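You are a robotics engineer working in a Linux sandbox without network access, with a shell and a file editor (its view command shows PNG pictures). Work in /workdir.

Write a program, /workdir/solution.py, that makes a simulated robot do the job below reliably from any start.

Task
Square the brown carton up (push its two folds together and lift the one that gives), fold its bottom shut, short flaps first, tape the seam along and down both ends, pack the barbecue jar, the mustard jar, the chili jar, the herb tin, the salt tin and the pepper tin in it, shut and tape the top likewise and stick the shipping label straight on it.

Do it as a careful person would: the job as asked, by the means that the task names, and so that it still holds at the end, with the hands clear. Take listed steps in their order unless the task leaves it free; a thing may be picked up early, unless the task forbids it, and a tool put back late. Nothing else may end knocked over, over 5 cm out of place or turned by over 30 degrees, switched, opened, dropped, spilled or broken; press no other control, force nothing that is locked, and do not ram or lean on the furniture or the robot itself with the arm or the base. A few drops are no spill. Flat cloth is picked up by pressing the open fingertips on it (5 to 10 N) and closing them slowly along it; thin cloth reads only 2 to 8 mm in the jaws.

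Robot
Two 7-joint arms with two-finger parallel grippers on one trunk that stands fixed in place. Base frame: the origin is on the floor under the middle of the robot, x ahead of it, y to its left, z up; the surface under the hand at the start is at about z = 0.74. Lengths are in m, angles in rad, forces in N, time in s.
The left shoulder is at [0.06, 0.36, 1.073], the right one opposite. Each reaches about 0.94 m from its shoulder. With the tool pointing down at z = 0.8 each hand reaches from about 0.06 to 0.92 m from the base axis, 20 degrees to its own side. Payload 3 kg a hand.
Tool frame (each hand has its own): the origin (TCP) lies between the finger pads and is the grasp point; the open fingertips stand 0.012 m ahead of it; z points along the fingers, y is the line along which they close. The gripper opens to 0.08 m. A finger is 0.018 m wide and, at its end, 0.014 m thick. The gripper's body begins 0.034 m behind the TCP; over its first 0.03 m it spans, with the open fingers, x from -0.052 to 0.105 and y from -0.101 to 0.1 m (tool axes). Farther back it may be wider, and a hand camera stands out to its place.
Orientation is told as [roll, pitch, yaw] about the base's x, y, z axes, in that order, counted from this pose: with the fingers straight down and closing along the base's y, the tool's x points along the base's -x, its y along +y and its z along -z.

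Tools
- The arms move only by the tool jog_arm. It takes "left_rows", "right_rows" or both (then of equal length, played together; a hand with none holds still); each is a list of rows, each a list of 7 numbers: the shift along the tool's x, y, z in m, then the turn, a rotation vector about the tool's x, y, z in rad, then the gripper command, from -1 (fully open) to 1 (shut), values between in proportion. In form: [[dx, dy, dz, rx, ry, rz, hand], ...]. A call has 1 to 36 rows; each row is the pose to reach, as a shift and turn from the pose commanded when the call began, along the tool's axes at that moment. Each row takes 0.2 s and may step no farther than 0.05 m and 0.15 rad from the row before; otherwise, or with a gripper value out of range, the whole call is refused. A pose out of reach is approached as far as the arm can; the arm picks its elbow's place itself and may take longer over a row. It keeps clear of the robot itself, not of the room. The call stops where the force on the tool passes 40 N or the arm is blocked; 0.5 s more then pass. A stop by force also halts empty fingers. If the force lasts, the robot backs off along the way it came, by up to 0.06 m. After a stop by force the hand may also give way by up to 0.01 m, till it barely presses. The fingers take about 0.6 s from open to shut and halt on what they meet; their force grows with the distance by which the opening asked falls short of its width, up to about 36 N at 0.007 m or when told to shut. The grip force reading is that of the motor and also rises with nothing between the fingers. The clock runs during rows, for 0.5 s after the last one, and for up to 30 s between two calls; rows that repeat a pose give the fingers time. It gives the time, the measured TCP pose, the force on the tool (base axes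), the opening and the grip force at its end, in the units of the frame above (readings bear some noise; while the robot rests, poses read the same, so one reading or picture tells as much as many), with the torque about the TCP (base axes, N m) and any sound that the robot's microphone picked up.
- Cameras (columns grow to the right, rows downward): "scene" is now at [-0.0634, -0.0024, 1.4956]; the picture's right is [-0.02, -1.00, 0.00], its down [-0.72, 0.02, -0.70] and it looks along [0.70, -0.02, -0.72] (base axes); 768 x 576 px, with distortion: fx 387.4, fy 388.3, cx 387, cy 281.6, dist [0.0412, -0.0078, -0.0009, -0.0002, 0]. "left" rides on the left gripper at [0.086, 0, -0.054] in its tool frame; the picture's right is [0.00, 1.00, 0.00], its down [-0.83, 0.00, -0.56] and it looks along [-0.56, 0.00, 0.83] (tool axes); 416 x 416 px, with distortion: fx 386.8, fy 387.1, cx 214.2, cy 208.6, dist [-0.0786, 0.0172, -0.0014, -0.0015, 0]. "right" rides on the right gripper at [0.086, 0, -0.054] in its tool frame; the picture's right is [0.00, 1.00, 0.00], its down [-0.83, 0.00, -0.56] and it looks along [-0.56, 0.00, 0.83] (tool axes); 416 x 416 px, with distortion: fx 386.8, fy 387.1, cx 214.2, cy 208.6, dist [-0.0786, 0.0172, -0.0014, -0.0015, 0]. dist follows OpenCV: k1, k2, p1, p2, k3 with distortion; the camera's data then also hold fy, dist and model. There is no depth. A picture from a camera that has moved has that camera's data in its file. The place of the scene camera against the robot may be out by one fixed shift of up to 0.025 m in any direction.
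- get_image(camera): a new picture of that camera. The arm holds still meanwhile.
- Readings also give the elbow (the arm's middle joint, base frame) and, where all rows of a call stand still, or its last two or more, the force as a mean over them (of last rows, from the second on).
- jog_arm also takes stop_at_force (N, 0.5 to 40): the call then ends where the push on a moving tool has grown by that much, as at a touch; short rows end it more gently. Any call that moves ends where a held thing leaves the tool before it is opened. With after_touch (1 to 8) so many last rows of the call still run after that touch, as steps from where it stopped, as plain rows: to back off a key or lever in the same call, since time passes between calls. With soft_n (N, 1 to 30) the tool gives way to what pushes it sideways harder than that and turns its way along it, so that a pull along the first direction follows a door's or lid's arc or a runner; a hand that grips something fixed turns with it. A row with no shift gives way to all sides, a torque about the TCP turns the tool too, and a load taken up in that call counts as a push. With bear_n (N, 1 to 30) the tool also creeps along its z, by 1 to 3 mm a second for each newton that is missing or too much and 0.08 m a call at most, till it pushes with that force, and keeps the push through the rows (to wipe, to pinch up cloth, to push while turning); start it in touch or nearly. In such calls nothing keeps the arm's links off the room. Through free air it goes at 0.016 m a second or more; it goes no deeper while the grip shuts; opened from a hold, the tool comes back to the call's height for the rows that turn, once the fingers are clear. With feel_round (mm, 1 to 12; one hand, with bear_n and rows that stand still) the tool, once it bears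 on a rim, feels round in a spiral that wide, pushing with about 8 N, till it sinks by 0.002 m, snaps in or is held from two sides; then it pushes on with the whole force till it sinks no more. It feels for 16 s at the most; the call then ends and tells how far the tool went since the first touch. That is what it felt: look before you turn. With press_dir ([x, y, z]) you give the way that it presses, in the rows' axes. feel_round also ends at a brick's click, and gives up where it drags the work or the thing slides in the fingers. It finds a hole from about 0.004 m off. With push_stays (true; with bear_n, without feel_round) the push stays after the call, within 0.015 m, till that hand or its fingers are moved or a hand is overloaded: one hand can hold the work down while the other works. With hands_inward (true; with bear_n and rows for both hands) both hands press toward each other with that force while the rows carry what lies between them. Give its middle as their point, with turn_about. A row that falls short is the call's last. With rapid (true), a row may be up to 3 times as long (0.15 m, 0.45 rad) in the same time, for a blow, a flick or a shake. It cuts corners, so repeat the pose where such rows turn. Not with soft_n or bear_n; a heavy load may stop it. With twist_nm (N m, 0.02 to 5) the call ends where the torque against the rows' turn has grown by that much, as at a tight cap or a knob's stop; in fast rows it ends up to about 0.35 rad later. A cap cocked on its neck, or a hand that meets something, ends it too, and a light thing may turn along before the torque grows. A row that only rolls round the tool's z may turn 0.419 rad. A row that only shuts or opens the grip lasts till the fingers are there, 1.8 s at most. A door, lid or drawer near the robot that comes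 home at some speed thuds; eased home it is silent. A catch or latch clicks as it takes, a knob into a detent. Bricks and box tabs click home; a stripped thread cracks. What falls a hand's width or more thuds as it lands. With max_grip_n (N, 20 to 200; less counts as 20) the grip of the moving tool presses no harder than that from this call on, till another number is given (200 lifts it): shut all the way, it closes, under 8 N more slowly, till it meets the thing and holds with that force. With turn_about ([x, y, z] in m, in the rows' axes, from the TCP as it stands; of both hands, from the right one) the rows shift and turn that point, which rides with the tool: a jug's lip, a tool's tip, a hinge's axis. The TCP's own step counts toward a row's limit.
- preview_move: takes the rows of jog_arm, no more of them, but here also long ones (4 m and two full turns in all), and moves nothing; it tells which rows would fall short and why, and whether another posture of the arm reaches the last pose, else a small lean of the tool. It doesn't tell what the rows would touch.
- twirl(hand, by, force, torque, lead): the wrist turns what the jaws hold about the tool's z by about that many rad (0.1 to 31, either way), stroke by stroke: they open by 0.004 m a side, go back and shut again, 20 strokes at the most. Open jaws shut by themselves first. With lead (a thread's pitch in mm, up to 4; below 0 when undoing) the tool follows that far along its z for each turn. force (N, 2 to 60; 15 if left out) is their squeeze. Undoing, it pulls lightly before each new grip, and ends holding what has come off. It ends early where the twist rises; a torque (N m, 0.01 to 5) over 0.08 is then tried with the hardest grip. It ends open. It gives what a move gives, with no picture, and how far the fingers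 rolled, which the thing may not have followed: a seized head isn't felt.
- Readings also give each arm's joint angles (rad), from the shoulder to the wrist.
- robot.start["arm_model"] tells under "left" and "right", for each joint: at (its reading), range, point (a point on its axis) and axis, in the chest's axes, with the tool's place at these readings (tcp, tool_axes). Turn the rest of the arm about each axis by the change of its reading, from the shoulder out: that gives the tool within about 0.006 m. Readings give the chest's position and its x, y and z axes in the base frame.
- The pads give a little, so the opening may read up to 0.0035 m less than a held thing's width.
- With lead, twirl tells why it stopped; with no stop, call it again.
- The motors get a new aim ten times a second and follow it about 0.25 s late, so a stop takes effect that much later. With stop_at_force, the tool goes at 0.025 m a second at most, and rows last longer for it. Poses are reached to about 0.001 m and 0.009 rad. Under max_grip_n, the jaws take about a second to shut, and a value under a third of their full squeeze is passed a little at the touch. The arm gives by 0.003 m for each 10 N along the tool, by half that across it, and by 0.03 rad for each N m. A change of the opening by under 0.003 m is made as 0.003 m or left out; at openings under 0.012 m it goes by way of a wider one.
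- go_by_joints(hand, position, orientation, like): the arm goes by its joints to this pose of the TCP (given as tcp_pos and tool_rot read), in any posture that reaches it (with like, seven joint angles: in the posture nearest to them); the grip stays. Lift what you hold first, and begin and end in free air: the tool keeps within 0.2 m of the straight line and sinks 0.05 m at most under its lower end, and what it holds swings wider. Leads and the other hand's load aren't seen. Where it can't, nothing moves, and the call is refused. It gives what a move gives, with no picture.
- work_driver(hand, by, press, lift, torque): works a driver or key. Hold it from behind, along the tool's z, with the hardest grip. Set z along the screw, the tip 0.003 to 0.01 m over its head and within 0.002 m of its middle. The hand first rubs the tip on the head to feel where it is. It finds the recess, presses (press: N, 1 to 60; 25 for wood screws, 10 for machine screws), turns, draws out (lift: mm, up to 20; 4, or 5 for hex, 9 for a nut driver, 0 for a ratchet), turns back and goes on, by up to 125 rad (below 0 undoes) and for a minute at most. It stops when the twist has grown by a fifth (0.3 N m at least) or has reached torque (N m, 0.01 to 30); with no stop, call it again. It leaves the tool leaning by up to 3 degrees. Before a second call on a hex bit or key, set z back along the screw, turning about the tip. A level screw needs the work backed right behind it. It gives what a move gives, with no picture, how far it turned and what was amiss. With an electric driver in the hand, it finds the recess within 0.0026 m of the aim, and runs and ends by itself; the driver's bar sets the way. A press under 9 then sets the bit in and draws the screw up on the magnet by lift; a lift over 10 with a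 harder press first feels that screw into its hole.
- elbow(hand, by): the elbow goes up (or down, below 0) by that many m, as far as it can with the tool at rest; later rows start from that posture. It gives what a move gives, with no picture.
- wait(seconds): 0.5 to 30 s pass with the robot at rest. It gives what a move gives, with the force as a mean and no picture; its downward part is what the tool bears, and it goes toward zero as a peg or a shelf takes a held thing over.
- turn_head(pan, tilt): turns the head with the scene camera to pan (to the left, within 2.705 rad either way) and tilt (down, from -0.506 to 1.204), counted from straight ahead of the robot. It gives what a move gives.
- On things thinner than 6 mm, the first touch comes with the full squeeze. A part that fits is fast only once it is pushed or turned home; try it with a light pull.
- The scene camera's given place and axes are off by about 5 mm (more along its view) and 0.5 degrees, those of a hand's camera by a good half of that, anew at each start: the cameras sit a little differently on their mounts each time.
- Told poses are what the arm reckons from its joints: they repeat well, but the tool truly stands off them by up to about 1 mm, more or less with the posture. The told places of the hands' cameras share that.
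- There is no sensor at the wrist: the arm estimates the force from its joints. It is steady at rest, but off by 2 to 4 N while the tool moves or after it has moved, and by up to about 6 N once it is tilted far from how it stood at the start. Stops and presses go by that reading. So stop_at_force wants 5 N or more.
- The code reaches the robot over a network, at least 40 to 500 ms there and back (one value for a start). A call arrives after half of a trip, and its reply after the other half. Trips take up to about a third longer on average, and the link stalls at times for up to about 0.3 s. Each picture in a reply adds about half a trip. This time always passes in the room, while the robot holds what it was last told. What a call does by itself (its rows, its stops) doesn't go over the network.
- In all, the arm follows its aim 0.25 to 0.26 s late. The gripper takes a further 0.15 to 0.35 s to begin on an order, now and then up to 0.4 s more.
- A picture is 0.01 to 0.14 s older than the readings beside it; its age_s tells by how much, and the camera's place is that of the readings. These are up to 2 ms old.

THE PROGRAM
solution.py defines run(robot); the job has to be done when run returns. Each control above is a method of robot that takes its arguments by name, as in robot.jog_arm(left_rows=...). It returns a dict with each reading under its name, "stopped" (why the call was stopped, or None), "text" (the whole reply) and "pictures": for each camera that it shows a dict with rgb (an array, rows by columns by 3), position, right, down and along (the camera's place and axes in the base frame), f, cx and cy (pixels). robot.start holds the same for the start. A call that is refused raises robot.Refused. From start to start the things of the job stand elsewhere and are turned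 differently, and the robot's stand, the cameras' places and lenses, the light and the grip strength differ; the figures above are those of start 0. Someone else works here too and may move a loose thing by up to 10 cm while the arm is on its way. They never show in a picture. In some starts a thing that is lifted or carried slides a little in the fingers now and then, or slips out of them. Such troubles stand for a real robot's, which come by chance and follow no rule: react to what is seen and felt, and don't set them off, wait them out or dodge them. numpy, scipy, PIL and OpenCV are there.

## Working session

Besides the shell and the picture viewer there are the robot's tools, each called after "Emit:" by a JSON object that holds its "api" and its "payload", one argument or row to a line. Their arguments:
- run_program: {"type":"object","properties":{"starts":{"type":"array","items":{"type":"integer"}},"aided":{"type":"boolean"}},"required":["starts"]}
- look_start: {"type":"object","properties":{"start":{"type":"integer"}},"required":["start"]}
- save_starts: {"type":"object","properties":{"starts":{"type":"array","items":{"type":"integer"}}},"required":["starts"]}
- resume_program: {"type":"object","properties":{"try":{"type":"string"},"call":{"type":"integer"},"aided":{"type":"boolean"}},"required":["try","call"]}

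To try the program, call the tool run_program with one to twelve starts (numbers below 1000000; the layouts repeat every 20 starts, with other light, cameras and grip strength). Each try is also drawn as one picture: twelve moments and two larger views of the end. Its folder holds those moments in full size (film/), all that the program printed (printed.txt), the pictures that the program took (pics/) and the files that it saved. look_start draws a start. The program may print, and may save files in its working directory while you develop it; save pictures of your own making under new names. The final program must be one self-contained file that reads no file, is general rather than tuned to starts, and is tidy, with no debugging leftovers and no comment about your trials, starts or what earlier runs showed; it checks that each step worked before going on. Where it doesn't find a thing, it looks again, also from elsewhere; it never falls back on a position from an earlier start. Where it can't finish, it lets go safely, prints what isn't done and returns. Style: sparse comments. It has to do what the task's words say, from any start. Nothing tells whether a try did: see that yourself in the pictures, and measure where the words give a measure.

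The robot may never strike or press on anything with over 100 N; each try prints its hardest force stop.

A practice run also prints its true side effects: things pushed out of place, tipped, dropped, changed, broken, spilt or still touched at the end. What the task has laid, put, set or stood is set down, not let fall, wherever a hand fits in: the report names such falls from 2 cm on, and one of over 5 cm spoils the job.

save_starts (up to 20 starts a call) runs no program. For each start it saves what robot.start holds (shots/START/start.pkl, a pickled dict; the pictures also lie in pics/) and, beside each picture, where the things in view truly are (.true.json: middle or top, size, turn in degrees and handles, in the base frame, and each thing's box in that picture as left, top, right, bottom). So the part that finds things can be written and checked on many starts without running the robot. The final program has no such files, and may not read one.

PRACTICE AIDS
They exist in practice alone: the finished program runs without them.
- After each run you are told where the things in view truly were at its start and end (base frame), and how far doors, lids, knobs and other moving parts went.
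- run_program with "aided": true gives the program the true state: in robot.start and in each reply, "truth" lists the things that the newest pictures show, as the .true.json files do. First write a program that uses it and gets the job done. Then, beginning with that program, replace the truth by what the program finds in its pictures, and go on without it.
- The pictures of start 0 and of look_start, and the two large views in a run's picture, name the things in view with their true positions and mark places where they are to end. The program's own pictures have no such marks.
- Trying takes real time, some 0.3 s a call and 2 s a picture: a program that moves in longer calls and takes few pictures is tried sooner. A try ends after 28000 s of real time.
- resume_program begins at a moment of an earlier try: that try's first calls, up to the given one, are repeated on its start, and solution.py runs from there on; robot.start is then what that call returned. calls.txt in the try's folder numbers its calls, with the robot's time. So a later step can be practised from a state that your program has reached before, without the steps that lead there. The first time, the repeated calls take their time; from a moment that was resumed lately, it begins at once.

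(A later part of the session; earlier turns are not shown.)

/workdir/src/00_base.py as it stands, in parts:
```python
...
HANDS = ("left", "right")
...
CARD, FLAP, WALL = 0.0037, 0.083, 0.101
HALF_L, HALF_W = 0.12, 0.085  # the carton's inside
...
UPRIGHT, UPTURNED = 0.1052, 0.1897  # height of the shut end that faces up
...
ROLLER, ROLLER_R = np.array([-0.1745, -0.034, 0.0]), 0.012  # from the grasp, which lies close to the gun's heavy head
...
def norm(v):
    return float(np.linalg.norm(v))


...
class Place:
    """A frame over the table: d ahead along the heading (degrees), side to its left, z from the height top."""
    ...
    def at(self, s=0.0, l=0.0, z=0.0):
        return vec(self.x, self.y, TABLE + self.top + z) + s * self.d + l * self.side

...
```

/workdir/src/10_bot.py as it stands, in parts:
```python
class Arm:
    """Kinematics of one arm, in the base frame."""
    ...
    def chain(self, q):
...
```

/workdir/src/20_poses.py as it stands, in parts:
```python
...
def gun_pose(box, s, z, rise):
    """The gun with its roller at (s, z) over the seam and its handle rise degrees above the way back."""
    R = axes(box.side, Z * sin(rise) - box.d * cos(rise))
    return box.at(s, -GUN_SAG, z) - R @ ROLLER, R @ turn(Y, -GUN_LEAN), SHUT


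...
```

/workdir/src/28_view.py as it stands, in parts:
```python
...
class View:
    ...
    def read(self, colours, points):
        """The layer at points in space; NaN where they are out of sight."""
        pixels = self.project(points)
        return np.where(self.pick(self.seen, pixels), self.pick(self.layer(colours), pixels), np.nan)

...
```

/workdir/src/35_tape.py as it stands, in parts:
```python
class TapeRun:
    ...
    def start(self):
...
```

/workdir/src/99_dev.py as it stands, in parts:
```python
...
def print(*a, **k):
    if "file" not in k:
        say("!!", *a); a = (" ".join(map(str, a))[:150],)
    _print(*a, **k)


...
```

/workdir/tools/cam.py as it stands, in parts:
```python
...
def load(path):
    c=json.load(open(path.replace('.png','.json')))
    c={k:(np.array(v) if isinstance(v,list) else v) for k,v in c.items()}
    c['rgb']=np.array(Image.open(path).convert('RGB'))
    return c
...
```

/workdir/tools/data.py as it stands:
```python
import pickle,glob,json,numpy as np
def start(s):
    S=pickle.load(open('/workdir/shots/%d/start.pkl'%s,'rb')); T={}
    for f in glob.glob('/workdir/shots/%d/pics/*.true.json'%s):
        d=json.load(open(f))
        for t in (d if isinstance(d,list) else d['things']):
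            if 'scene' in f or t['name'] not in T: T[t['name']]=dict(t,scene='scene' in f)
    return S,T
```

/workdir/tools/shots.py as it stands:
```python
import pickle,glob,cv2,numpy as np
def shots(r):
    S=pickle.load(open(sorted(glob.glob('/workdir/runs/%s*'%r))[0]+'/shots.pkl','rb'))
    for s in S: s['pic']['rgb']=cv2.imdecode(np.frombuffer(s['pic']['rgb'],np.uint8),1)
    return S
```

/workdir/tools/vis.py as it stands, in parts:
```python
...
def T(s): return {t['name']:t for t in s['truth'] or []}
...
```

```bash
cd /workdir && sed -n 401,800p src/40_job.py
```

```text
            carry(0.012, key(0, tight), key(0, tight, 0.02), key(0, tight, z=height), key(1, tight, z=height))
            bot.elbows_up()
            carry(0.012, key(1, tight, z=height), key(1, tight, 0.012))
            carry(0.003, key(1, tight, 0.012), key(1, tight, -0.002))
        else:
            carry(0.008, key(0, tight), key(1, tight))
        carry(0.02, key(1, tight, -0.002), key(1, wide))
        bot.shift(Z * 0.2, Z * 0.2)

    def stand_up(self):
        site, height = self.site, 0.135
        if not self.box.top:
            self.find_tube()
            tube, ahead = self.box, height - HALF_W - CARD
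            self.move_box(tube.at(z=height), vec(site.x + ahead, site.y, TABLE + FLAP + CARD / 2 + WALL / 2),
                          (tube.heading, 0), HALF_L + CARD, (55, -35), 0.21, 0.05)
            self.box = Place(site.x, site.y, 90, UPTURNED, STANDING)
        self.find_box()

    def line_up(self):
        """By the two short flaps."""
        bot, site = self.bot, self.site

        def hold(box, w, up=0.0):
            return [(box.at(s * (HALF_L + CARD / 2), 0, 0.061 + up), axes(-Z, s * box.side), w) for s in (1, -1)]

        self.find_box()
        path = [Place(*k, UPTURNED, STANDING) for k in blend([self.box.key(), site.key()], (0.015, 0.015, 5))]
        bot.travel(*hold(self.box, 0.04, 0.08))
        bot.go(*hold(self.box, 0.04), step=0.02)
        bot.grip(SHUT, SHUT)
        bot.play(dict(zip(HANDS, zip(*(hold(box, SHUT) for box in path)))))
        bot.grip(0.03, 0.03)
        self.box = path[-1]
        self.find_box()
        if self.box.gap(site) > 0.02 or abs(self.box.heading - site.heading) > 6:
            raise Trouble("the carton didn't come along")

    def flip(self):
        site, height = self.site, 0.104
        if self.box.top == UPTURNED:
            self.find_box()
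            box = self.box
            self.move_box(box.at(z=height - box.top), site.at(z=UPTURNED - height), (box.heading, site.heading),
                          HALF_W + CARD, (180, 0), 0.2)
            self.box = Place(*site.key(), UPRIGHT, STANDING)
        self.find_box()

    def reseat(self):
        """Slides a carton that has been pushed away back to the work place."""
        box, site = self.box, self.site
        if box.gap(site) > 0.018 or abs(box.heading - site.heading) > 5:
            self.move_box(box.at(z=-0.025), site.at(z=box.top - 0.025), (box.heading, site.heading), HALF_W + CARD)
            self.box = Place(*site.key(), box.top, box.flaps)
            self.find_box()

    # Flaps

    def flare(self, kind):
        bot = self.bot
        keys = [(12, 0.068, 12), (-60, 0.068, 0), (-108 if kind == "long" else -118, 0.06, 0)]
        arcs = [flap_arc(hinge, keys, inside=True) for hinge in hinges(self.box, kind)]
        bot.travel(*(raised(arc[0], 0.05) for arc in arcs))
        bot.go(*(arc[:1] + arc + arc[-1:] * 8 for arc in arcs), step=0.02)
        bot.go(*(raised(arc[-1], 0.12)[0] + n * 0.025 for arc, (_, n) in zip(arcs, hinges(self.box, kind))))

    def fold_short(self):
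        bot, pair, end = self.bot, hinges(self.box, "short"), (104, 0.052, 15)
        arcs = [flap_arc(hinge, [(min(rest, 0) - 3, 0.066, 0), (10, 0.066, 5), (55, 0.062, 10), end])
                for hinge, rest in zip(pair, self.box.flaps[2:])]
        n = min(map(len, arcs))
        arcs = [[arc[k] for k in np.linspace(0, len(arc) - 1, n).round().astype(int)] for arc in arcs]
        outside = [moved(arc[0], -inward * 0.014) for arc, (_, inward) in zip(arcs, pair)]
        bot.travel(*(raised(pose, 0.05) for pose in outside))
        bot.go(*outside, step=0.02)
        bot.go(*arcs, step=0.02)
        bot.wait(10)
        bot.go(*(flap_arc(hinge, [end, (42, 0.062, 10)]) for hinge in pair))

    def fold_long(self):
        """The left hand keeps the short flaps down until the right long flap lies on them."""
        bot, box = self.bot, self.box
        pair = hinges(box, "long")
        arcs = [closing(hinge, rest - 2, 90) for hinge, rest in zip(pair, box.flaps)]
        outside = [moved(arc[0], -inward * 0.025) for arc, (_, inward) in zip(arcs, pair)]
        if box.flaps[1] < 26:
            holder = [holding(box, deg) for deg in np.linspace(50, 93, 12)]
            bot.travel(raised(holder[0], 0.06), raised(outside[1], 0.07))
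            bot.go(raised(holder[0], 0.015), outside[1], step=0.025)
            bot.go(holder, step=0.008)
            bot.go(right=arcs[1], step=0.015)
            bot.go([moved(holder[-1], Z * 0.075 + box.side * 0.015), raised(outside[0], 0.08), outside[0]])
        else:
            bot.travel(*(raised(pose, 0.08) for pose in outside))
            bot.go(outside[0], outside[1:] + arcs[1], step=0.015)
        bot.go(arcs[0], step=0.015)
        bot.wait(25)
        bot.go(*(closing(hinge, 90, 20) for hinge in pair))

    def expect(self, state, what):
        self.find_box(state)
        if np.any(abs(self.box.flaps - state) > (18, 18, 35, 35)):
            raise Trouble("the flaps aren't " + what)

    def shut(self):
        self.find_box((*self.box.flaps[:2], *np.minimum(self.box.flaps[2:], TUCKED[2:])))
        if self.box.flaps[1] < 26:
            if max(self.box.flaps[:2]) > -42:
                self.flare("long")
                self.expect((*FLARED[:2], *self.box.flaps[2:]), "out of the way")
            if min(self.box.flaps[2:]) < 30:
                self.fold_short()
                self.expect(TUCKED, "tucked in")
        if min(self.box.flaps[:2]) < 26:
            self.fold_long()
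            self.expect(FOLDED, "folded")

    def open_top(self):
        self.find_box()
        if max(self.box.flaps[:2]) > -42:
            self.flare("long")
            self.expect((*FLARED[:2], *self.box.flaps[2:]), "open")
        self.flare("short")
        self.expect(OPENED, "open")

    # Tape

    def grip_gun(self, height, lean):
        bot = self.bot
        bot.go(right=(*on_gun(self.gun, 0.074, lean), 0.06))
        bot.go(right=self.gun.at(z=height), stop_at_force=15)
        bot.grip(right=SHUT)
        if not 0.014 < bot.width("right") < 0.028:
            raise Trouble("missed the tape gun")
        self.gun_home = self.gun_home or self.gun

    def slide_gun(self, to):
        """Moves the gun over the table by the top of its handle, where the hand passes over the label feeder."""
        bot, height = self.bot, FEEDER - 0.03
        self.grip_gun(height, 0)
        bot.go(right=on_gun(to, height, 0), step=0.008, angle=0.06)
        bot.grip(right=0.06)
        self.gun = to

    def feeder_overlap(self, gun):
        s, l = gun.local(self.label.world(lattice(about(0.026, 0.06, 0.01), about(0, 0.06, 0.01), [0])))
        return max(0.0, 0.11 + l[abs(s) < 0.045].max(initial=-1.0))

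    def take_gun(self):
        self.find_label()
        self.find_gun()
        aside = self.feeder_overlap(self.gun)
        if aside:
            self.slide_gun(Place(*self.gun.at(0, aside)[:2], self.gun.heading))
            self.find_gun()
        self.grip_gun(GUN_MID, GUN_LEAN)
        self.bot.go(right=self.gun.at(z=self.box.top + 0.13), step=0.03)

    def lift_gun(self):
        """Off whichever face of the carton the roller is at."""
        bot, box = self.bot, self.box
        R = bot.R["right"] @ turn(Y, GUN_LEAN)
        roller = bot.p["right"] + R @ ROLLER
        (s, l), z = box.local(roller), roller[2] - box.at()[2]
        if abs(l) < HALF_W and z < 0.06:
            rise = max(math.degrees(math.asin(min(R[2, 0], 1))), 52)
            s, z = (s, z + 0.015) if z > 0 else (0.15 if s > 0 else -0.16, z)
            bot.go(right=[gun_pose(box, s, z, rise), moved(gun_pose(box, s, 0.06, rise), -box.side * 0.05)], step=0.025)
        bot.rise(box.at(z=0.1)[2], ["right"])

    def return_gun(self):
        bot, home = self.bot, self.gun_home
        self.lift_gun()
        gun = self.gun = Place(*home.at(0, self.feeder_overlap(home))[:2], home.heading)
        bot.travel(right=on_gun(gun, self.box.top + 0.1))
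        bot.go(right=gun.at(z=GUN_MID + 0.018))
        bot.go(right=gun.at(z=GUN_MID - 0.002), step=0.003, stop_at_force=8, may_stop=True)
        bot.grip(right=0.06)
        bot.go(right=gun.at(z=0.074))
        if gun.gap(home) > 0.015:
            self.slide_gun(home)

    def gun_room(self, points):
        return self.room(points, (HALF_L + CARD, HALF_W + CARD))

    def plan_fetch(self):
        """How far to drag a dropped gun till it can be lifted by the handle's end and carried home, and the hand's yaw there."""
        gun, shoulder = self.gun, self.shoulder["right"]
        outline = gun.world(GUN_POINTS * (1, cos(gun.roll), 1))
        share = np.linspace(0, 1, 10)[:, None]

        def lack(by, yaw):
            tail = gun.at(GUN_TAIL, 0, 0.026) + by
            reach = norm(tail[:2] - shoulder)
            wrist = ring(*(tail[:2] + (shoulder - tail[:2]) * 0.07 / reach), TABLE + 0.22, 0.13)
            return np.maximum([min(self.gun_room(outline), 0.01) - self.gun_room(outline + share[..., None] * by),
                               0.01 - self.gun_room(np.vstack([tail + HAND_POINTS @ down(yaw).T, wrist])),
                               0.1 - self.gun_room(tail + share * (self.gun_home.at(0.1) - tail) + Z * 0.2),
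                               0.08 - self.table.local(gun.at(0.07) + by)[0], reach - 0.74, 0.35 - reach,
                               abs(wrapped(yaw - bearing(tail[:2] - shoulder) - 57)) / 1000 - 0.145], 0).sum()

        options = [(by, gun.heading + k) for by in lattice(about(0, 0.3, 0.03), about(0, 0.3, 0.03), [0]) for k in (0, 180)]
        by, yaw = min(options, key=lambda o: 100 * lack(*o) + norm(o[0]))
        if lack(by, yaw) > 0.02:
            raise Trouble("the tape gun lies out of reach")
        return by, yaw

    def touch_gun(self, top, force):
        bot = self.bot
        yaw = max(range(-70, 181, 10), key=lambda yaw: min(self.gun_room(top + HAND_POINTS @ down(yaw).T), 0.03) - abs(yaw) / 1e4)
        bot.travel(right=(np.r_[top[:2], TABLE + 0.3], down(yaw), 0.01))
        bot.go(right=top + Z * 0.025)
        bot.go(right=top, step=0.004, stop_at_force=6, may_stop=True)
        bot.bear("right", force)

    def drag_gun(self, by):
        self.touch_gun(self.gun.at(0.068, 0, 0.056), 12)
        self.bot.shift(right=by, step=0.01, bear_n=12)
        self.gun = Place(*(self.gun.at() + by)[:2], self.gun.heading)

    def tip_gun(self):
        """Rolls a gun that stands on its edge over by the rim of its roll, to the side where there is room."""
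        bot, gun = self.bot, self.gun
        side = max((1, -1), key=lambda s: min(self.gun_room(gun.world(lattice((0, 0.064, 0.13), [0.14 * s], [0.03]))), 0))
        self.touch_gun(gun.at(0.064, 0.02 * side, 0.111), 7)
        bot.go(right=[bot.p["right"] + (gun.side * side * sin(a) + Z * (cos(a) - 1)) * 0.111 for a in range(4, 45, 4)], bear_n=7)

    def hang_gun(self, yaw):
        """Lifted by the handle's end, the gun swings down between the pads; it is then laid on its proper side."""
        bot, gun = self.bot, self.gun
        home = Place(*self.gun_home.at(0, self.feeder_overlap(self.gun_home))[:2], self.gun_home.heading)
        bot.travel(right=(gun.at(GUN_TAIL, 0, 0.27), down(yaw), 0.05))
        bot.go(right=gun.at(GUN_TAIL, 0, 0.06))
        bot.go(right=gun.at(GUN_TAIL, 0, 0.02 if gun.roll else GUN_MID), stop_at_force=15)
        bot.grip(right=SHUT, max_grip_n=20)
        bot.go(right=gun.at(GUN_TAIL, 0, 0.38), step=0.015)
        if bot.width("right") < 0.014:
            raise Trouble("missed the tape gun")
        R = down(yaw + home.heading - gun.heading + gun.roll)
        bot.travel(right=(home.at(0.1, 0, 0.38), R))
        bot.go(right=(home.at(0.1, 0, 0.31), turn(home.side, -40) @ R), angle=0.06)
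        bot.go(right=home.at(0.1, 0, 0.25), step=0.005, stop_at_force=5, may_stop=True)
        first = math.degrees(math.asin(min((bot.p["right"][2] - TABLE) / GUN_SPAN, 0.99)))
        head = home.at(0.1 + GUN_SPAN * cos(first))
        bot.go(right=[(head + GUN_SPAN * (Z * sin(up) - home.d * cos(up)), turn(home.side, -40 * up / first) @ R)
                      for up in np.linspace(first, 6, 24)] + [(home.at(GUN_TAIL, 0, GUN_MID), R)], step=0.015)
        bot.grip(right=0.05, max_grip_n=200)
        self.gun = home

    def recover_gun(self):
        """Brings back a gun that has tumbled out of the hand."""
        if self.gun_astray:
            self.find_box()
            self.park(["left"])
            for _ in range(6):
                self.find_dropped_gun()
                gun, home = self.gun, self.gun_home
                if not gun.roll and gun.gap(home) < 0.1 and abs(wrapped(gun.heading - home.heading)) < 35:
                    self.gun, self.gun_astray = Place(gun.x, gun.y, wrapped(gun.heading)), False
                    return
                if gun.roll == 90:
                    self.tip_gun()
                    continue
                by, yaw = self.plan_fetch()
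                if by.any():
                    self.drag_gun(by)
                else:
                    self.hang_gun(yaw)
            raise Trouble("the tape gun doesn't come back")

    def tidy_gun(self):
        def astray():
            self.find_gun()
            return self.gun.gap(self.gun_home) > 0.025 or abs(self.gun.heading - self.gun_home.heading) > 12

        self.recover_gun()
        if self.gun_home and astray():
            self.take_gun()
            self.return_gun()
            if astray():
                raise Trouble("it isn't in its place")
        self.gun_home = None

    def press_seam(self):
        """Two fingers bring both long flaps down, closing with their arc so that they don't shove the box."""
        bot, box = self.bot, self.box
        rest = min(*box.flaps[:2], 80)
        r = float(np.clip((HALF_W + CARD * cos(rest) - 0.038) / sin(rest), 0.055, 0.072))
        arc = [(box.at(-0.07, 0, TIP + r * cos(deg) + CARD * (sin(deg) - 1)), axes(-Z, -box.d),
                2 * (HALF_W - r * sin(deg) + CARD * cos(deg))) for deg in np.linspace(rest, 93, 16)]
        bot.travel(raised(arc[0], 0.06))
        bot.go(raised(arc[0], 0.012), step=0.02)
        bot.go(arc[0], step=0.005)
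        bot.play({"left": [(p, R, w) for (p, R, _), (_, _, w) in zip(arc, arc[1:] + arc[-1:])]})
        bot.bear("left", 16, stays=True)

    def hold_box(self):
        """Beside the seam, out of the gun's way."""
        bot, box = self.bot, self.box
        pose = fingers(box.at(0, 0.06, 0.005), -box.side, 35, 0.075)
        bot.go([bot.p["left"] + Z * 0.03, moved(pose, Z * 0.06 + box.side * 0.05), raised(pose, 0.008)])
        bot.go(pose, step=0.004)
        bot.bear("left", 20, stays=True)

    def is_taped(self):
        """Along the seam and down both ends."""
        self.find_box()
        bot, box = self.bot, self.box
        if min(box.flaps) < 68:
            return False
        bot.travel(*((box.at(s * 0.2, 0, 0.13), axes(-Z, s * box.d)) for s in (1, -1)))
        parts = lattice(np.arange(0, 0.116, 0.005), [0], [0]), lattice([HALF_L + CARD], [0], about(-0.026, 0.016, 0.004))
        return all(self.eyes.taped(view, box, part * (s, 1, 1)) > 0.8 for view, s in zip(self.eyes.look(*HANDS), (1, -1)) for part in parts)

    def tape(self):
        bot = self.bot
        self.recover_gun()
        if self.is_taped():
            return
        self.reseat()
        self.stand_beside(self.box)
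        self.press_seam()
        self.find_box(CLOSED, "right")
        self.take_gun()
        strip = TapeRun(bot, self.box)
        strip.start()
        self.hold_box()
        strip.along()
        strip.finish()
        self.lift_gun()
        bot.shift(left=Z * 0.1 + self.box.side * 0.05)
        self.return_gun()
        if not self.is_taped():
            raise Trouble("the tape doesn't cover the seam and both ends")

    # Label

    def take_label(self):
        bot = self.bot
        self.find_label()
        label = self.label
        edge = label_pose(label.at(0.007 - LABEL_L / 2, 0, FEEDER + 0.011), label.heading, 42, 0.04)
        bot.travel(right=moved(edge, Z * 0.08 - label.d * 0.04))
        bot.go(right=[moved(edge, -label.d * 0.04)] * 2 + [edge], step=0.015)
        bot.go(right=[(None, None, w) for w in (0.03, 0.02, 0.01, SHUT, SHUT)])
        bot.go(right=[edge[0] + Z * z - label.d * back for z, back in ((0.02, 0.005), (0.06, 0.01), (0.2, 0.02))], step=0.01)
        view = self.eyes.view("right")
        if np.mean(view.read("dark", label.world(lattice(about(0.02, 0.03, 0.005), both(0.02), [FEEDER]))) < 0.3) > 0.6:
            raise Trouble("it stayed on the feeder")
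        self.has_label = True

    def lay_label(self):
        """Its far end first; the left hand pins that while the right one slides off the near end."""
        bot = self.bot
        self.find_box(hand="left")
        box = self.box
        far = box.at(LABEL_L / 2 + 0.008, -0.04)

        def laying(up, pitch, r=0.112):
            return label_pose(far + r * (Z * sin(up) - box.d * cos(up)) - Z * 0.001, box.heading, pitch, SHUT)

        pin = fingers(far - box.d * 0.02 + Z * 0.003, -box.d, 15)
        bot.repose("right", *raised(laying(66, 56), 0.08)[:2], -0.3)
        bot.travel(moved(pin, Z * 0.1 + box.d * 0.08 + box.side * 0.05))
        bot.go(right=raised(laying(66, 56), 0.02))
        bot.go(right=[laying(66, 56), laying(45, 56), laying(25, 56, 0.109)], step=0.008)
        bot.go(raised(pin, 0.015))
        bot.go(pin, step=0.005)
        bot.bear("left", 10, stays=True)
        bot.grip(right=0.012)
        self.has_label = False
        bot.shift(right=-box.d * 0.025, step=0.003)
        bot.shift(right=Z * 0.1 - box.d * 0.03 - box.side * 0.1)
        bot.travel(right=(vec(0.35, -0.45, 1.1), down()))
        bot.go(raised(pin, 0.015))

    def label_on_box(self):
        self.find_box()
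        box = self.box
        label = self.eyes.label(self.eyes.look(*HANDS), Place(*box.at(0, -0.04)[:2], box.heading), UPRIGHT, 0.06)
        return label if label and np.all(np.abs(box.local(label.xy)) < (HALF_L, HALF_W)) else None

    def press_label(self, label):
        dabs = []
        for s in about(0, 0.045, 0.015)[::-1]:
            pose = fingers(label.at(s, 0, UPRIGHT), -label.d, 0, 0.025)
            dabs += [raised(pose, z) for z in (0.008, -0.003, -0.003, 0.008)]
        self.bot.travel(raised(dabs[0], 0.08), (vec(0.35, -0.45, 1.1), down()))
        self.bot.go(raised(dabs[0], 0.01))
        self.bot.go(dabs, step=0.004)

    def stick_label(self):
        if not self.has_label and not self.label_on_box():
            self.take_label()
        if self.has_label:
            self.lay_label()
        self.press_label(Place(*self.box.at(0, -0.04)[:2], self.box.heading))
        label = self.label_on_box()
        if not label or abs(label.heading - self.box.heading) > 6:
            raise Trouble("it doesn't lie straight on the carton")
```

```bash
cd /workdir && cat src/99_dev.py && cat build.py && cat tools/ed.py && cat tools/sum.sh tools/L.sh tools/G.sh && ls && ls tools dev | head -100
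```

```text
# ---- practice overlay ----
import pickle, traceback, types, copy
DEV = types.SimpleNamespace(calls=0, truth={}, log=[], shots=[], step="", f=None, scores=[], share=0)
np.set_printoptions(precision=3, suppress=True, linewidth=220)


def say(*a):
    DEV.f.write(" ".join(map(str, a)) + "\n"); DEV.f.flush()


_call = Bot.call
def call(self, name, **kw):
    DEV.calls += 1
    rep = _call(self, name, **kw)
    if name == "get_image":
        for t in rep.get("truth") or []:
            DEV.truth[t["name"]] = dict(t, call=DEV.calls)
        pic = {k: v for k, v in rep["pictures"][kw["camera"]].items()}
        DEV.shots.append(dict(step=DEV.step, call=DEV.calls, cam=kw["camera"], pic=pic, truth=rep.get("truth"),
                              read={k: v for k, v in self.last.items() if k.startswith(("left_", "right_"))}))
        return rep
    fr = [f for f in traceback.extract_stack() if f.filename == __file__ or "solution" in f.filename]
    where = ">".join("%s:%d" % (f.name, f.lineno) for f in fr if f.name in Job.__dict__)[-40:]
    line = "%4d %6.1f %-40s" % (DEV.calls, self.last["clock"], where)
    for h in HANDS:
        if h + "_rows" in kw or kw.get("hand") == h or name == "wait":
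            line += " | %s %s F%s w%.4f q%s" % (h[0], self.pos(h), np.round(self.force(h)).astype(int), self.width(h), np.round(self.joints(h), 1))
    extra = [l for l in rep["text"].splitlines() if not l.startswith(("left_", "right_", "clock", "chest", "head", "stops so far")) and "joints allow" not in l]
    say(line.replace("  ", " "), *(" >> " + e[:170] for e in extra))
    return rep
Bot.call = call


def tr(name):
    return DEV.truth.get(name)


def true_flaps():
    return " ".join("%s=%g" % ("".join(w[0] for w in n.split()[2:]), t["now"]) for n, t in sorted(DEV.truth.items()) if "now" in t and DEV.calls - t["call"] < 2 and abs(t["now"]) > 1.5 and abs(t["now"] - 90) > 1.5)


def true_place(kind, guess, args):
    kind = kind.replace("dropped_", "")
    fresh = lambda n: tr(n) if tr(n) and DEV.calls - tr(n)["call"] < 2 else None
    t = fresh({"gun": "red tape gun", "label": "shipping label", "leaflet": "leaflet", "item": guess}.get(kind, "brown carton inside")) if kind != "table" else None
    if not t:
        return None
    if kind == "flat":
        h = t["yaw"] + 90; return Place(*Place(*t["top"][:2], h).at(0.045, -0.085)[:2], h)
    if kind == "tube":
        h = t["yaw"] + 90; return Place(*Place(*t["top"][:2], h).at(0.045)[:2], h)
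    if kind == "box":
        return Place(*t["top"][:2], (t["yaw"] - guess.heading + 90) % 180 - 90 + guess.heading)
    if kind == "gun":
        return Place(*Place(*t["handles"][0][:2], t["yaw"]).at(0.0585)[:2], t["yaw"])
    if kind == "leaflet":
        return Place(*Place(*t["centre"][:2], t["yaw"] + 90).at(-0.075)[:2], t["yaw"] + 90)
    return Place(*t["centre"][:2], t["yaw"] + 90 if kind == "label" else 0)


_search, _locate, _fit = search, locate, fit
def search(*a, **k):
    r = _search(*a, **k); DEV.scores.append("S%.2f" % r[1]); return r
def locate(*a, **k):
    r = _locate(*a, **k); DEV.scores.append("L%.2f" % r[1]); return r
def fit(*a, **k):
    r = _fit(*a, **k); DEV.share = r[1]; return r


def watch(kind):
    plain = getattr(Eyes, kind)
    def finder(self, views, guess, *a, **k):
        DEV.scores = []
        f = plain(self, views, guess, *a, **k)
        t = true_place(kind, guess, a)
        if DEV.shots:
            for s in DEV.shots[-len(views):]:
                s.update(what=kind, guess=guess if isinstance(guess, str) else (guess.key(), guess.top, guess.flaps), shifts=copy.deepcopy(self.shifts), white=dict(self.white))
        err = "" if not (f and t) else "err %d mm %.1f deg" % (f.gap(t) * 1000, (f.heading - t.heading + 90) % 180 - 90)
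        bad = f and t and f.gap(t) > (0.005 if views[0].on_hand and kind != "tube" else 0.02)
        if f or kind != "item" or (t and len(a[0]) > 3000):
            say("   see", kind, guess if kind == "item" else "", np.array(f.key()) if f else "NONE", *DEV.scores[-2:], "%.2f" % DEV.share, err, "BAD" if bad else "",
                *((np.round(f.flaps), "|", true_flaps()) if f and kind == "box" else ()),
                *((f and f.roll, "|", {k: v for k, v in (tr("red tape gun") or {}).items() if k in ("centre", "yaw", "tilt", "call")}) if kind == "dropped_gun" else ()))
        return f
    setattr(Eyes, kind, finder)
for kind in ("table", "flat", "tube", "box", "gun", "dropped_gun", "label", "leaflet", "item"):
    watch(kind)

_taped = Eyes.taped
def taped(self, views, box, points):
    r = _taped(self, views, box, points); say("   see taped %.2f" % r); DEV.shots[-1]["what"] = DEV.shots[-2]["what"] = "tails"; return r
Eyes.taped = taped

_print = print
def print(*a, **k):
    if "file" not in k:
        say("!!", *a); a = (" ".join(map(str, a))[:150],)
    _print(*a, **k)


def freeze(job):
    def plain(o):
        return {k: (("Place", v.x, v.y, v.heading, v.top, v.flaps) if isinstance(v, Place) else v) for k, v in vars(o).items() if k not in ("bot", "eyes", "robot", "arm", "last")}
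    return pickle.dumps(dict(job=plain(job), eyes=plain(job.eyes), bot=plain(job.bot), arm={h: vars(a) for h, a in job.bot.arm.items()}, truth=DEV.truth, calls=DEV.calls))


def thaw(job, blob):
    d = pickle.loads(blob)
    for o, n in ((job, "job"), (job.eyes, "eyes"), (job.bot, "bot")):
        for k, v in d[n].items():
            if k == "shoulder":
                continue
            setattr(o, k, Place(*v[1:]) if isinstance(v, tuple) and len(v) == 6 and v[0] == "Place" else v)
    for h in HANDS:
        vars(job.bot.arm[h]).update(d["arm"][h])
    DEV.truth, DEV.calls = d["truth"], d["calls"]


def run(robot):
    DEV.f = open("log.txt", "w")
    if RESUME:
        robot.start.setdefault("arm_model", pickle.loads(RESUME)["model"])
        for k in ("chest position", "chest axes"):
            robot.start.setdefault(k, pickle.loads(RESUME)[k])
    job = Job(robot)
    states, first = {}, 0
    keep = {"model": robot.start["arm_model"], **{k: robot.start[k] for k in ("chest position", "chest axes")}}
    if RESUME:
        d = pickle.loads(RESUME); first = d["index"]; thaw(job, d["state"])
    try:
        for i, (name, step) in enumerate(job.steps()):
            if i < first:
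                continue
            states[i] = dict(index=i, state=freeze(job), calls=DEV.calls, **keep)
            if i > LAST:
                break
            DEV.step = name; say("=== %d %s (after call %d)" % (i, name, DEV.calls))
            if not job.attempt(name, step):
                raise Trouble("gave up")
        print("END", DEV.step)
    except Exception as e:
        say(traceback.format_exc()); print("FAILED in", DEV.step, repr(e)[:200])
        try:
            for c in ("scene", "left", "right"):
                job.bot.call("get_image", camera=c)
            say("   ", true_flaps())
        except Exception:
            pass
    pickle.dump(states, open("states.pkl", "wb"))
    for s in DEV.shots:
        s["pic"]["rgb"] = cv2.imencode(".png", np.asarray(s["pic"]["rgb"], np.uint8))[1].tobytes()
    pickle.dump(DEV.shots, open("shots.pkl", "wb"))
#!/usr/bin/env python3
"""build.py [final] [-t] [-r RUN:STEP] [-l LAST] [-x extra.py]"""
import argparse,glob,pickle,py_compile
ap=argparse.ArgumentParser(); ap.add_argument('final',nargs='?'); ap.add_argument('-t',action='store_true'); ap.add_argument('-r'); ap.add_argument('-l',type=int,default=99); ap.add_argument('-x')
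a=ap.parse_args()
src=''.join(open(f).read() for f in sorted(glob.glob('/workdir/src/[0-9]*.py')) if 'dev' not in f)
if not a.final:
    blob=None
    if a.r:
        r,i=a.r.split(':'); d=sorted(glob.glob('/workdir/runs/%s*'%r))[0]
        st=pickle.load(open(d+'/states.pkl','rb'))[int(i)]; blob=pickle.dumps(st); print('resume',d.split('/')[-1],'call',st['calls'])
    src+='\n\nTRUE_EYES=%r\nLAST=%d\nRESUME=%r\n'%(a.t,a.l,blob)+open('/workdir/src/99_dev.py').read()
    if a.x: src+=open(a.x).read()
open('/workdir/solution.py','w').write(src); py_compile.compile('/workdir/solution.py',doraise=True)
def sub(f,a,b):
    f='/workdir/src/'+{'B':'10_bot.py','P':'20_poses.py','J':'40_job.py','C':'00_base.py','E':'30_eyes.py','D':'99_dev.py','R':'90_run.py'}.get(f,f)
    s=open(f).read(); assert s.count(a)==1,(f,a,s.count(a)); open(f,'w').write(s.replace(a,b))
def span(f,a,b,new):
    f='/workdir/src/'+{'B':'10_bot.py','P':'20_poses.py','J':'40_job.py','C':'00_base.py','E':'30_eyes.py','D':'99_dev.py','R':'90_run.py'}.get(f,f)
    s=open(f).read(); assert s.count(a)==1,(f,a,s.count(a)); i=s.index(a); j=s.index(b,i+len(a)) if b else len(s); open(f,'w').write(s[:i]+new+s[j:])
#!/bin/bash
# sum.sh RUN: troubles, bad sightings, tape sounds
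for d in /workdir/runs/$1*/; do echo "-- $(basename $d) grip $(grep -m1 -o 'right_finger_force[^,]*' $d/log.txt) BAD $(grep BAD $d/log.txt | grep -v 'err [56] mm' | awk '{print $2}' | sort | uniq -c | tr -s ' \n' ' ') NONE $(grep NONE $d/log.txt | awk '{print $2}' | sort | uniq -c | tr -s ' \n' ' ') reseat $(grep -c 'reseat.*move_box' $d/log.txt)"; done
python3 /workdir/tools/tape.py $1
#!/bin/bash
# L.sh RUN PATTERN [before] [after] [width]: log lines round the first match
f=$(ls -d /workdir/runs/$1*/ | head -1)log.txt
n=$(grep -n -- "$2" $f | sed -n "${6:-1}p" | cut -d: -f1); a=$((n-${3:-0})); [ $a -lt 1 ] && a=1
sed -n "$a,$((n+${4:-10}))p" $f | sed 's/  */ /g; s/\[ /[/g; s/ \]/]/g; s/\([ \[-]\)0\./\1./g; s/[^ ]*>\([a-z_]*:[0-9]*\) /\1 /; s/the force on the tool changed by as much as was asked.*/TOUCH/' | cut -c1-${5:-200}
#!/bin/bash
grep -E "$2" $(ls -d /workdir/runs/$1*/ | head -1)log.txt | sed 's/  */ /g; s/\[ /[/g; s/ \]/]/g; s/\([ \[-]\)0\./\1./g; s/ [0-9.]* [^ ]*>\([a-z_]*:[0-9]*\) / \1 /; s/q\[[^]]*\]//g' | cut -c1-${3:-130}
__pycache__
build.py
dev
mk.sh
old
pics
runs
shots
solution.py
src
start0
tools
v
dev:
_d.py
e1.py
e10.py
e11.py
e12.py
e13.py
e14.py
e15.py
e16.py
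e17.py
e18.py
e19.py
e2.py
e20.py
e21.py
e22.py
e23.py
e24.py
e3.py
e4.py
e5.py
e6.py
e7.py
e8.py
e9.py
fault_fold.py
flap.py
fold_watch.py
gun.py
gun_drop.py
gun_look.py
gun_lost.py
gun_watch.py
hold_test.py
kin.py
lib.py
sq.py
turn.py
x1.py
x_tails.py

tools:
G.sh
L.sh
cam.py
data.py
drop.sh
ed.py
ends.py
fake.py
grid.py
last.sh
log.sh
montage.py
off.py
peek.py
pics.py
regress.py
shots.py
sum.sh
tape.py
vis.py
```

```bash
cd /workdir && ls -d runs/085* && tools/G.sh 085_start71 'see (table|leaflet|flat)|!!' 160 | head -20; tools/L.sh 085_start71 '!!' 6 3 260; cat tools/off.py | head -60
```

```text
runs/085_start60
runs/085_start62
runs/085_start63
runs/085_start65
runs/085_start66
runs/085_start67
runs/085_start68
runs/085_start69
runs/085_start70
runs/085_start71
runs/085_start73
runs/085_start91
 see flat [.44 -.12 14.67] L0.97 S0.66 .66 err 1 mm -.3 deg 
 see flat [.438 -.121 14.947] S0.80 .80 err 3 mm -.1 deg 
 see table [.234 -.151 .034] L0.44 S0.48 .48 
 see leaflet [.686 -.118 12.] .92 
 see flat [.438 -.12 15.107] S0.80 .80 err 2 mm .1 deg 
 see flat [.46 -.094 .191] S0.82 .82 err 2 mm .2 deg 
!! tape the bottom: a move fell short (out of reach)
!! tape the bottom: a move fell short (out of reach)
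!! tape the bottom: a move fell short (out of reach)
!! tape the bottom: a move fell short (out of reach)
!! FAILED in tape the bottom Trouble('gave up')
 269 505.8 hold_box:1608 | l [.419 .059 .943] F[-3 0 22] w0.0745 q[2. -.3 -1.3 2.8 .2 -.2 -.6]
 270 508.2 tape:1633 | r [.476 .009 1.107] F[2 3 2] w0.0220 q[.3 .1 . 2.1 1.4 1.5 .3]
 271 510.7 tape:1633 | r [.399 -.042 1.092] F[1 2 2] w0.0220 q[.3 -.1 . 2.5 1.4 1.5 .] >> heard: rip, rip
 272 513.2 tape:1633 | r [.332 -.086 1.085] F[2 1 3] w0.0220 q[.3 -.4 -.1 2.7 1.3 1.5 -.1] >> heard: rip, rip
 273 515.5 tape:1633 | r [.279 -.12 1.08] F[2 4 1] w0.0220 q[.3 -.6 -.1 2.9 1.3 1.6 -.1] >> heard: rip, rip
 274 517.7 tape:1634 | r [.236 -.149 1.054] F[1 2 -6] w0.0220 q[-.6 -.8 .7 3. 1.4 2.1 -.4] >> right hand out of reach, approached as far as the arm can: row 6 (row 6: joint 4 at its end (1 is at the shoulder); short by .007 m and .017 rad)
!! tape the bottom: a move fell short (out of reach)
 275 519.0 let_go:972 | l [.419 .059 .944] F[-4 -1 22] w0.0775 q[2. -.3 -1.3 2.8 .2 -.2 -.6]
 276 520.2 let_go:973 | l [.409 .074 .993] F[0 1 -2] w0.0802 q[1.3 -.4 -.6 2.9 .2 -. -.5]
 277 521.3 let_go:974 | l [.41 .075 1.034] F[-1 0 -1] w0.0802 q[1.1 -.4 -.5 2.8 .1 .1 -.5]
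import pickle,numpy as np
exec(open('/workdir/dev/lib.py').read()); exec(open('/workdir/dev/kin.py').read())
np.set_printoptions(precision=3,suppress=True,linewidth=200)
S=pickle.load(open('/workdir/shots/4/start.pkl','rb'))
ARM={h:Arm(S,h) for h in ('left','right')}
def follow(h,way,q=None,p=None,R=None,verbose=True):
    a=ARM[h]; q=a.at.copy() if q is None else np.array(q,float)
    p0,Rs=a.chain(q)[:2]
    for k,(p,R) in enumerate(way):
        p=p0 if p is None else np.array(p,float); R=Rs if R is None else R
        rv=rotvec(Rs.T@R); n=max(1,int(np.linalg.norm(p-p0)/0.03),int(np.linalg.norm(rv)/0.1)); worst=0; mm=9
        for i in range(1,n+1):
            q,e=a.solve(p0+(p-p0)*i/n,Rs@Rot.from_rotvec(rv*i/n).as_matrix(),q); worst=max(worst,e); mm=min(mm,a.margin(q))
        pts=a.chain(q)[2]
        if verbose: print(h,k,p,'err %.4f marg %.2f'%(worst,mm),'q',np.round(q,2),'elbow',pts[3].round(2),'wrist',pts[5].round(2))
        p0,Rs=p,R
    return q
```

```bash
cd /workdir && for d in runs/0[78]*_start*/; do f=$d/log.txt; [ -f $f ] || continue; t=$(grep -m1 'see table' $f | grep -o '\[.*\]'); l=$(grep -m1 'see leaflet' $f | grep -o '\[.*\]'); fl=$(grep -m1 'see flat' $f | grep -o '\[.*\]'); [ -n "$t" ] && echo "$(basename $d) T$t L$l F$fl"; done | sed 's/  */ /g' | awk '{split($1,a,"start"); k=a[2]%20; if(!(k in s)){s[k]=1; print k, $0}}' | sort -n
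```

```text
0 072_start20 T[ 0.334 -0.05 0.039] L[ 0.818 0.038 12. ] F[ 0.553 0.015 28.937]
1 072_start21 T[ 0.384 -0.156 -0.026] L[0.844 0.004 4. ] F[ 0.583 -0.057 6.124]
2 070_start2 T[ 0.334 -0.005 -0.173] L[0.826 0.042 4. ] F[0.546 0.044 0.154]
3 072_start23 T[ 0.382 0.001 -0.012] L[0.874 0.049 4. ] F[0.606 0.05 0.472]
4 075_start44 T[ 0.382 -0.096 -0.205] L[ 0.874 -0.058 4. ] F[ 0.597 -0.045 0.434]
5 072_start25 T[ 0.283 -0.145 -0.267] L[ 0.775 -0.107 4. ] F[ 0.496 -0.1 -0.23 ]
6 072_start26 T[ 0.432 -0.097 -0.164] L[ 0.876 -0.035 -12. ] F[ 0.672 -0.091 -8.279]
7 070_start7 T[ 0.434 -0.101 -0.301] L[ 0.926 -0.055 4. ] F[ 0.652 -0.058 0.373]
8 072_start28 T[ 0.284 -0.159 0.306] L[ 0.776 -0.093 8. ] F[ 0.491 -0.106 11.683]
9 075_start49 T[ 0.283 -0.207 0.405] L[ 0.735 -0.131 8. ] F[ 0.451 -0.175 -10.874]
10 072_start30 T[ 0.384 -0.047 0.04 ] L[0.876 0.001 4. ] F[ 0.595 -0.002 0.659]
11 075_start51 T[ 0.234 -0.149 0.05 ] L[ 0.686 -0.124 12. ] F[ 0.438 -0.115 14.728]
12 072_start32 T[ 0.331 -0.151 -0.039] L[ 0.815 -0.031 16. ] F[ 0.501 -0.111 7.548]
13 070_start13 T[ 0.334 -0.096 0.019] L[ 0.818 -0.056 4. ] F[ 0.539 -0.045 0.603]
14 070_start14 T[ 0.385 -0.152 0.25 ] L[ 0.877 -0.102 4. ] F[ 0.601 -0.103 2.323]
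15 072_start35 T[ 0.284 0. -0.009] L[0.752 0.056 0. ] F[0.465 0.025 5.99 ]
16 070_start16 T[ 0.384 -0.155 0.249] L[ 0.876 -0.105 4. ] F[ 0.598 -0.11 0.854]
17 070_start17 T[ 0.285 -0.054 0.727] L[ 0.753 -0.048 4. ] F[ 0.466 -0.006 -6.527]
18 072_start38 T[ 0.282 -0.005 0.132] L[0.766 0.036 4. ] F[0.494 0.045 0.849]
19 075_start59 T[ 0.335 -0.058 0.459] L[ 0.827 0.042 12. ] F[ 0.511 -0.034 17.3 ]
```

```bash
cd /workdir && cat tools/vis.py | head -40; cat > tools/kin0.py <<'EOF'
import glob,pickle,numpy as np
src=''.join(open(f).read() for f in sorted(glob.glob('/workdir/src/[0-9]*.py')) if 'dev' not in f)
exec(src)
np.set_printoptions(precision=3,suppress=True,linewidth=200)
S0=pickle.load(open('/workdir/shots/11/start.pkl','rb'))
ARM={h:Arm(S0,h) for h in HANDS}
def wrist_gap(h,p,R):
    a=ARM[h]; w=a.point[5]; off=a.tool.T@(w-a.tcp)
    return norm(p+R@off-a.point[1])
EOF
python3 - <<'EOF'
exec(open('/workdir/tools/kin0.py').read())
a=ARM['right']; print(a.range.T); print(a.tool.T@(a.point[5]-a.tcp), a.point[1])
for q4 in (2.8,2.9,3.0,3.04):
    q=a.at.copy(); q[3]=q4; P=a.chain(q)[2]; print(q4, norm(P[5]-P[1]))
for top in (UPTURNED,UPRIGHT):
  for x,y,h in ((0.46,0,35),(0.46,-0.03,35),(0.46,0,40),(0.485,0,35),(0.485,0,38),(0.5,0,34.5),(0.51,-0.05,33.2),(0.52,-0.05,31.8),(0.52,0.02,30.8),(0.54,-0.06,29.6),(0.57,0.02,22)):
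    b=Place(x,y,h,top); E=HALF_L+CARD; wall=-E-ROLLER_R
    ks=[(-E,ROLLER_R,38),(wall-0.003,0.002,30),(wall-0.006,-0.012,25),(wall,-0.046,23),(wall,-0.046,46),(wall,-0.046,62)]
    print(top,(x,y,h),np.array([wrist_gap('right',*gun_pose(b,*k)[:2]) for k in ks]), 'far %.3f'%wrist_gap('right',*gun_pose(b,E+0.024,-0.046,90)[:2]))
EOF
python3 - <<'EOF'
import json,glob
for s in (11,9,15,17):
    for t in json.load(open(glob.glob('/workdir/shots/%d/pics/*scene.true.json'%s)[0])):
        if isinstance(t,dict) and t.get('name')=='leaflet': print(s,{k:v for k,v in t.items() if k!='box'})
EOF
```

```text
"""offline helpers: the program's namespace and true models"""
import sys,glob,pickle; sys.path.insert(0,'/workdir/tools')
from shots import *
from data import start
from PIL import Image
exec(''.join(open(f).read() for f in sorted(glob.glob('/workdir/src/[0-9]*.py')) if 'dev' not in f and '90_' not in f))
np.set_printoptions(precision=3,suppress=True,linewidth=200)
def T(s): return {t['name']:t for t in s['truth'] or []}
def grid(ims,n=5,size=312,out='v/a.png'):
    ims=[cv2.resize(i,(size,int(size*i.shape[0]/i.shape[1])),interpolation=cv2.INTER_AREA) for i in ims]
    ims+=[np.zeros_like(ims[0])]*(-len(ims)%n)
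    Image.fromarray(np.vstack([np.hstack(ims[k:k+n]) for k in range(0,len(ims),n)])).save('/workdir/'+out)
from functools import partial
FING=lattice(both(.012),(-.001,.03),(-.03,.013))
def pose(g,h):
    rd=g['read']; return np.array(rd[h+'_tcp_pos']),Rotation.from_euler("xyz", rd[h+"_tool_rot"]).as_matrix()@TOOL_DOWN,rd[h+'_grip_width']
def calib(S):
    W={};SH={h:[] for h in HANDS}
    for g in S:
        h=g['cam']; W.setdefault(h,whiteness(g['pic']['rgb']))
        if h!='scene' and pose(g,h)[2]>0.074:
            v=View(g['pic'],W[h],np.zeros(3)); parts=finger_shape(*pose(g,h),PAD_OUTLINE)
            q,sh=fit([v],'dark',lambda *t:[p-np.array(t)@v.axes for p in parts],(0,0,0),(.004,.004,.006)); SH[h].append([*q,sh])
    return W,{h:np.array(a) for h,a in SH.items()}
def draw(v,P,col='card, tape'):
    im=(np.clip(v.rgb*200,0,255)).astype(np.uint8); im[...,2]=np.maximum(im[...,2]*.6,v.layer(col)*160); im[v.seen==0]//=2
    mix,n=v.outline(P)
    for p in mix@v.project(np.vstack(P)): cv2.circle(im,tuple(int(a) for a in p.round()),1,(0,255,0),-1)
    return im
RUNS=['053_start0','053_start4','053_start6','053_start9','047_start11']
def groups(r):
    S=shots(r); W,SH=calib(S); C={h:np.median(a[a[:,3]>=np.median(a[:,3]),:3],0) for h,a in SH.items()}; k=0
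    while k<len(S):
        s=S[k]; grp=[s]
        if k+1<len(S) and S[k+1].get('what')==s.get('what') and S[k+1]['call']==s['call']+1: grp.append(S[k+1])
        k+=len(grp); t={}
        for g in grp: t.update(T(g))
        if s['cam']=='scene' or 'what' not in s: continue
        yield s,t,[View(g['pic'],W[g['cam']],C[g['cam']],finger_shape(*pose(g,g['cam']),FING)) for g in grp]
def views_of(S,calls):
[[-2.862 -1.728 -2.862  0.105 -2.862 -0.576 -3.648]
 [ 2.862  1.728  2.862  3.037  2.862  3.124  2.077]]
[ 0.081 -0.033 -0.207] [ 0.06  -0.36   1.073]
2.8 0.28945570022061407
2.9 0.25718597736513754
3.0 0.22461268436869133
3.04 0.211551656530786
0.1897 (0.46, 0, 35) [0.215 0.177 0.167 0.18  0.223 0.293] far 0.703
0.1897 (0.46, -0.03, 35) [0.217 0.183 0.175 0.188 0.224 0.29 ] far 0.691
0.1897 (0.46, 0, 40) [0.247 0.214 0.205 0.216 0.254 0.318] far 0.716
0.1897 (0.485, 0, 35) [0.239 0.202 0.192 0.203 0.248 0.317] far 0.725
0.1897 (0.485, 0, 38) [0.258 0.223 0.214 0.225 0.266 0.332] far 0.733
0.1897 (0.5, 0, 34.5) [0.251 0.213 0.203 0.214 0.26  0.329] far 0.738
0.1897 (0.51, -0.05, 33.2) [0.256 0.223 0.215 0.225 0.264 0.328] far 0.725
0.1897 (0.52, -0.05, 31.8) [0.257 0.223 0.214 0.224 0.265 0.331] far 0.731
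0.1897 (0.52, 0.02, 30.8) [0.251 0.209 0.196 0.208 0.261 0.335] far 0.754
0.1897 (0.54, -0.06, 29.6) [0.264 0.228 0.219 0.229 0.272 0.339] far 0.742
0.1897 (0.57, 0.02, 22) [0.258 0.213 0.199 0.211 0.27  0.347] far 0.773
0.1052 (0.46, 0, 35) [0.209 0.191 0.198 0.226 0.227 0.282] far 0.694
0.1052 (0.46, -0.03, 35) [0.211 0.196 0.205 0.232 0.228 0.278] far 0.682
0.1052 (0.46, 0, 40) [0.241 0.225 0.231 0.256 0.257 0.308] far 0.707
0.1052 (0.485, 0, 35) [0.234 0.214 0.219 0.245 0.251 0.306] far 0.717
0.1052 (0.485, 0, 38) [0.253 0.234 0.239 0.263 0.27  0.322] far 0.724
0.1052 (0.5, 0, 34.5) [0.245 0.225 0.229 0.254 0.263 0.319] far 0.729
0.1052 (0.51, -0.05, 33.2) [0.251 0.234 0.24  0.263 0.267 0.318] far 0.717
0.1052 (0.52, -0.05, 31.8) [0.252 0.233 0.239 0.262 0.268 0.32 ] far 0.723
0.1052 (0.52, 0.02, 30.8) [0.245 0.22  0.223 0.249 0.264 0.325] far 0.745
0.1052 (0.54, -0.06, 29.6) [0.259 0.239 0.243 0.267 0.276 0.329] far 0.733
0.1052 (0.57, 0.02, 22) [0.253 0.224 0.226 0.251 0.273 0.337] far 0.765
```

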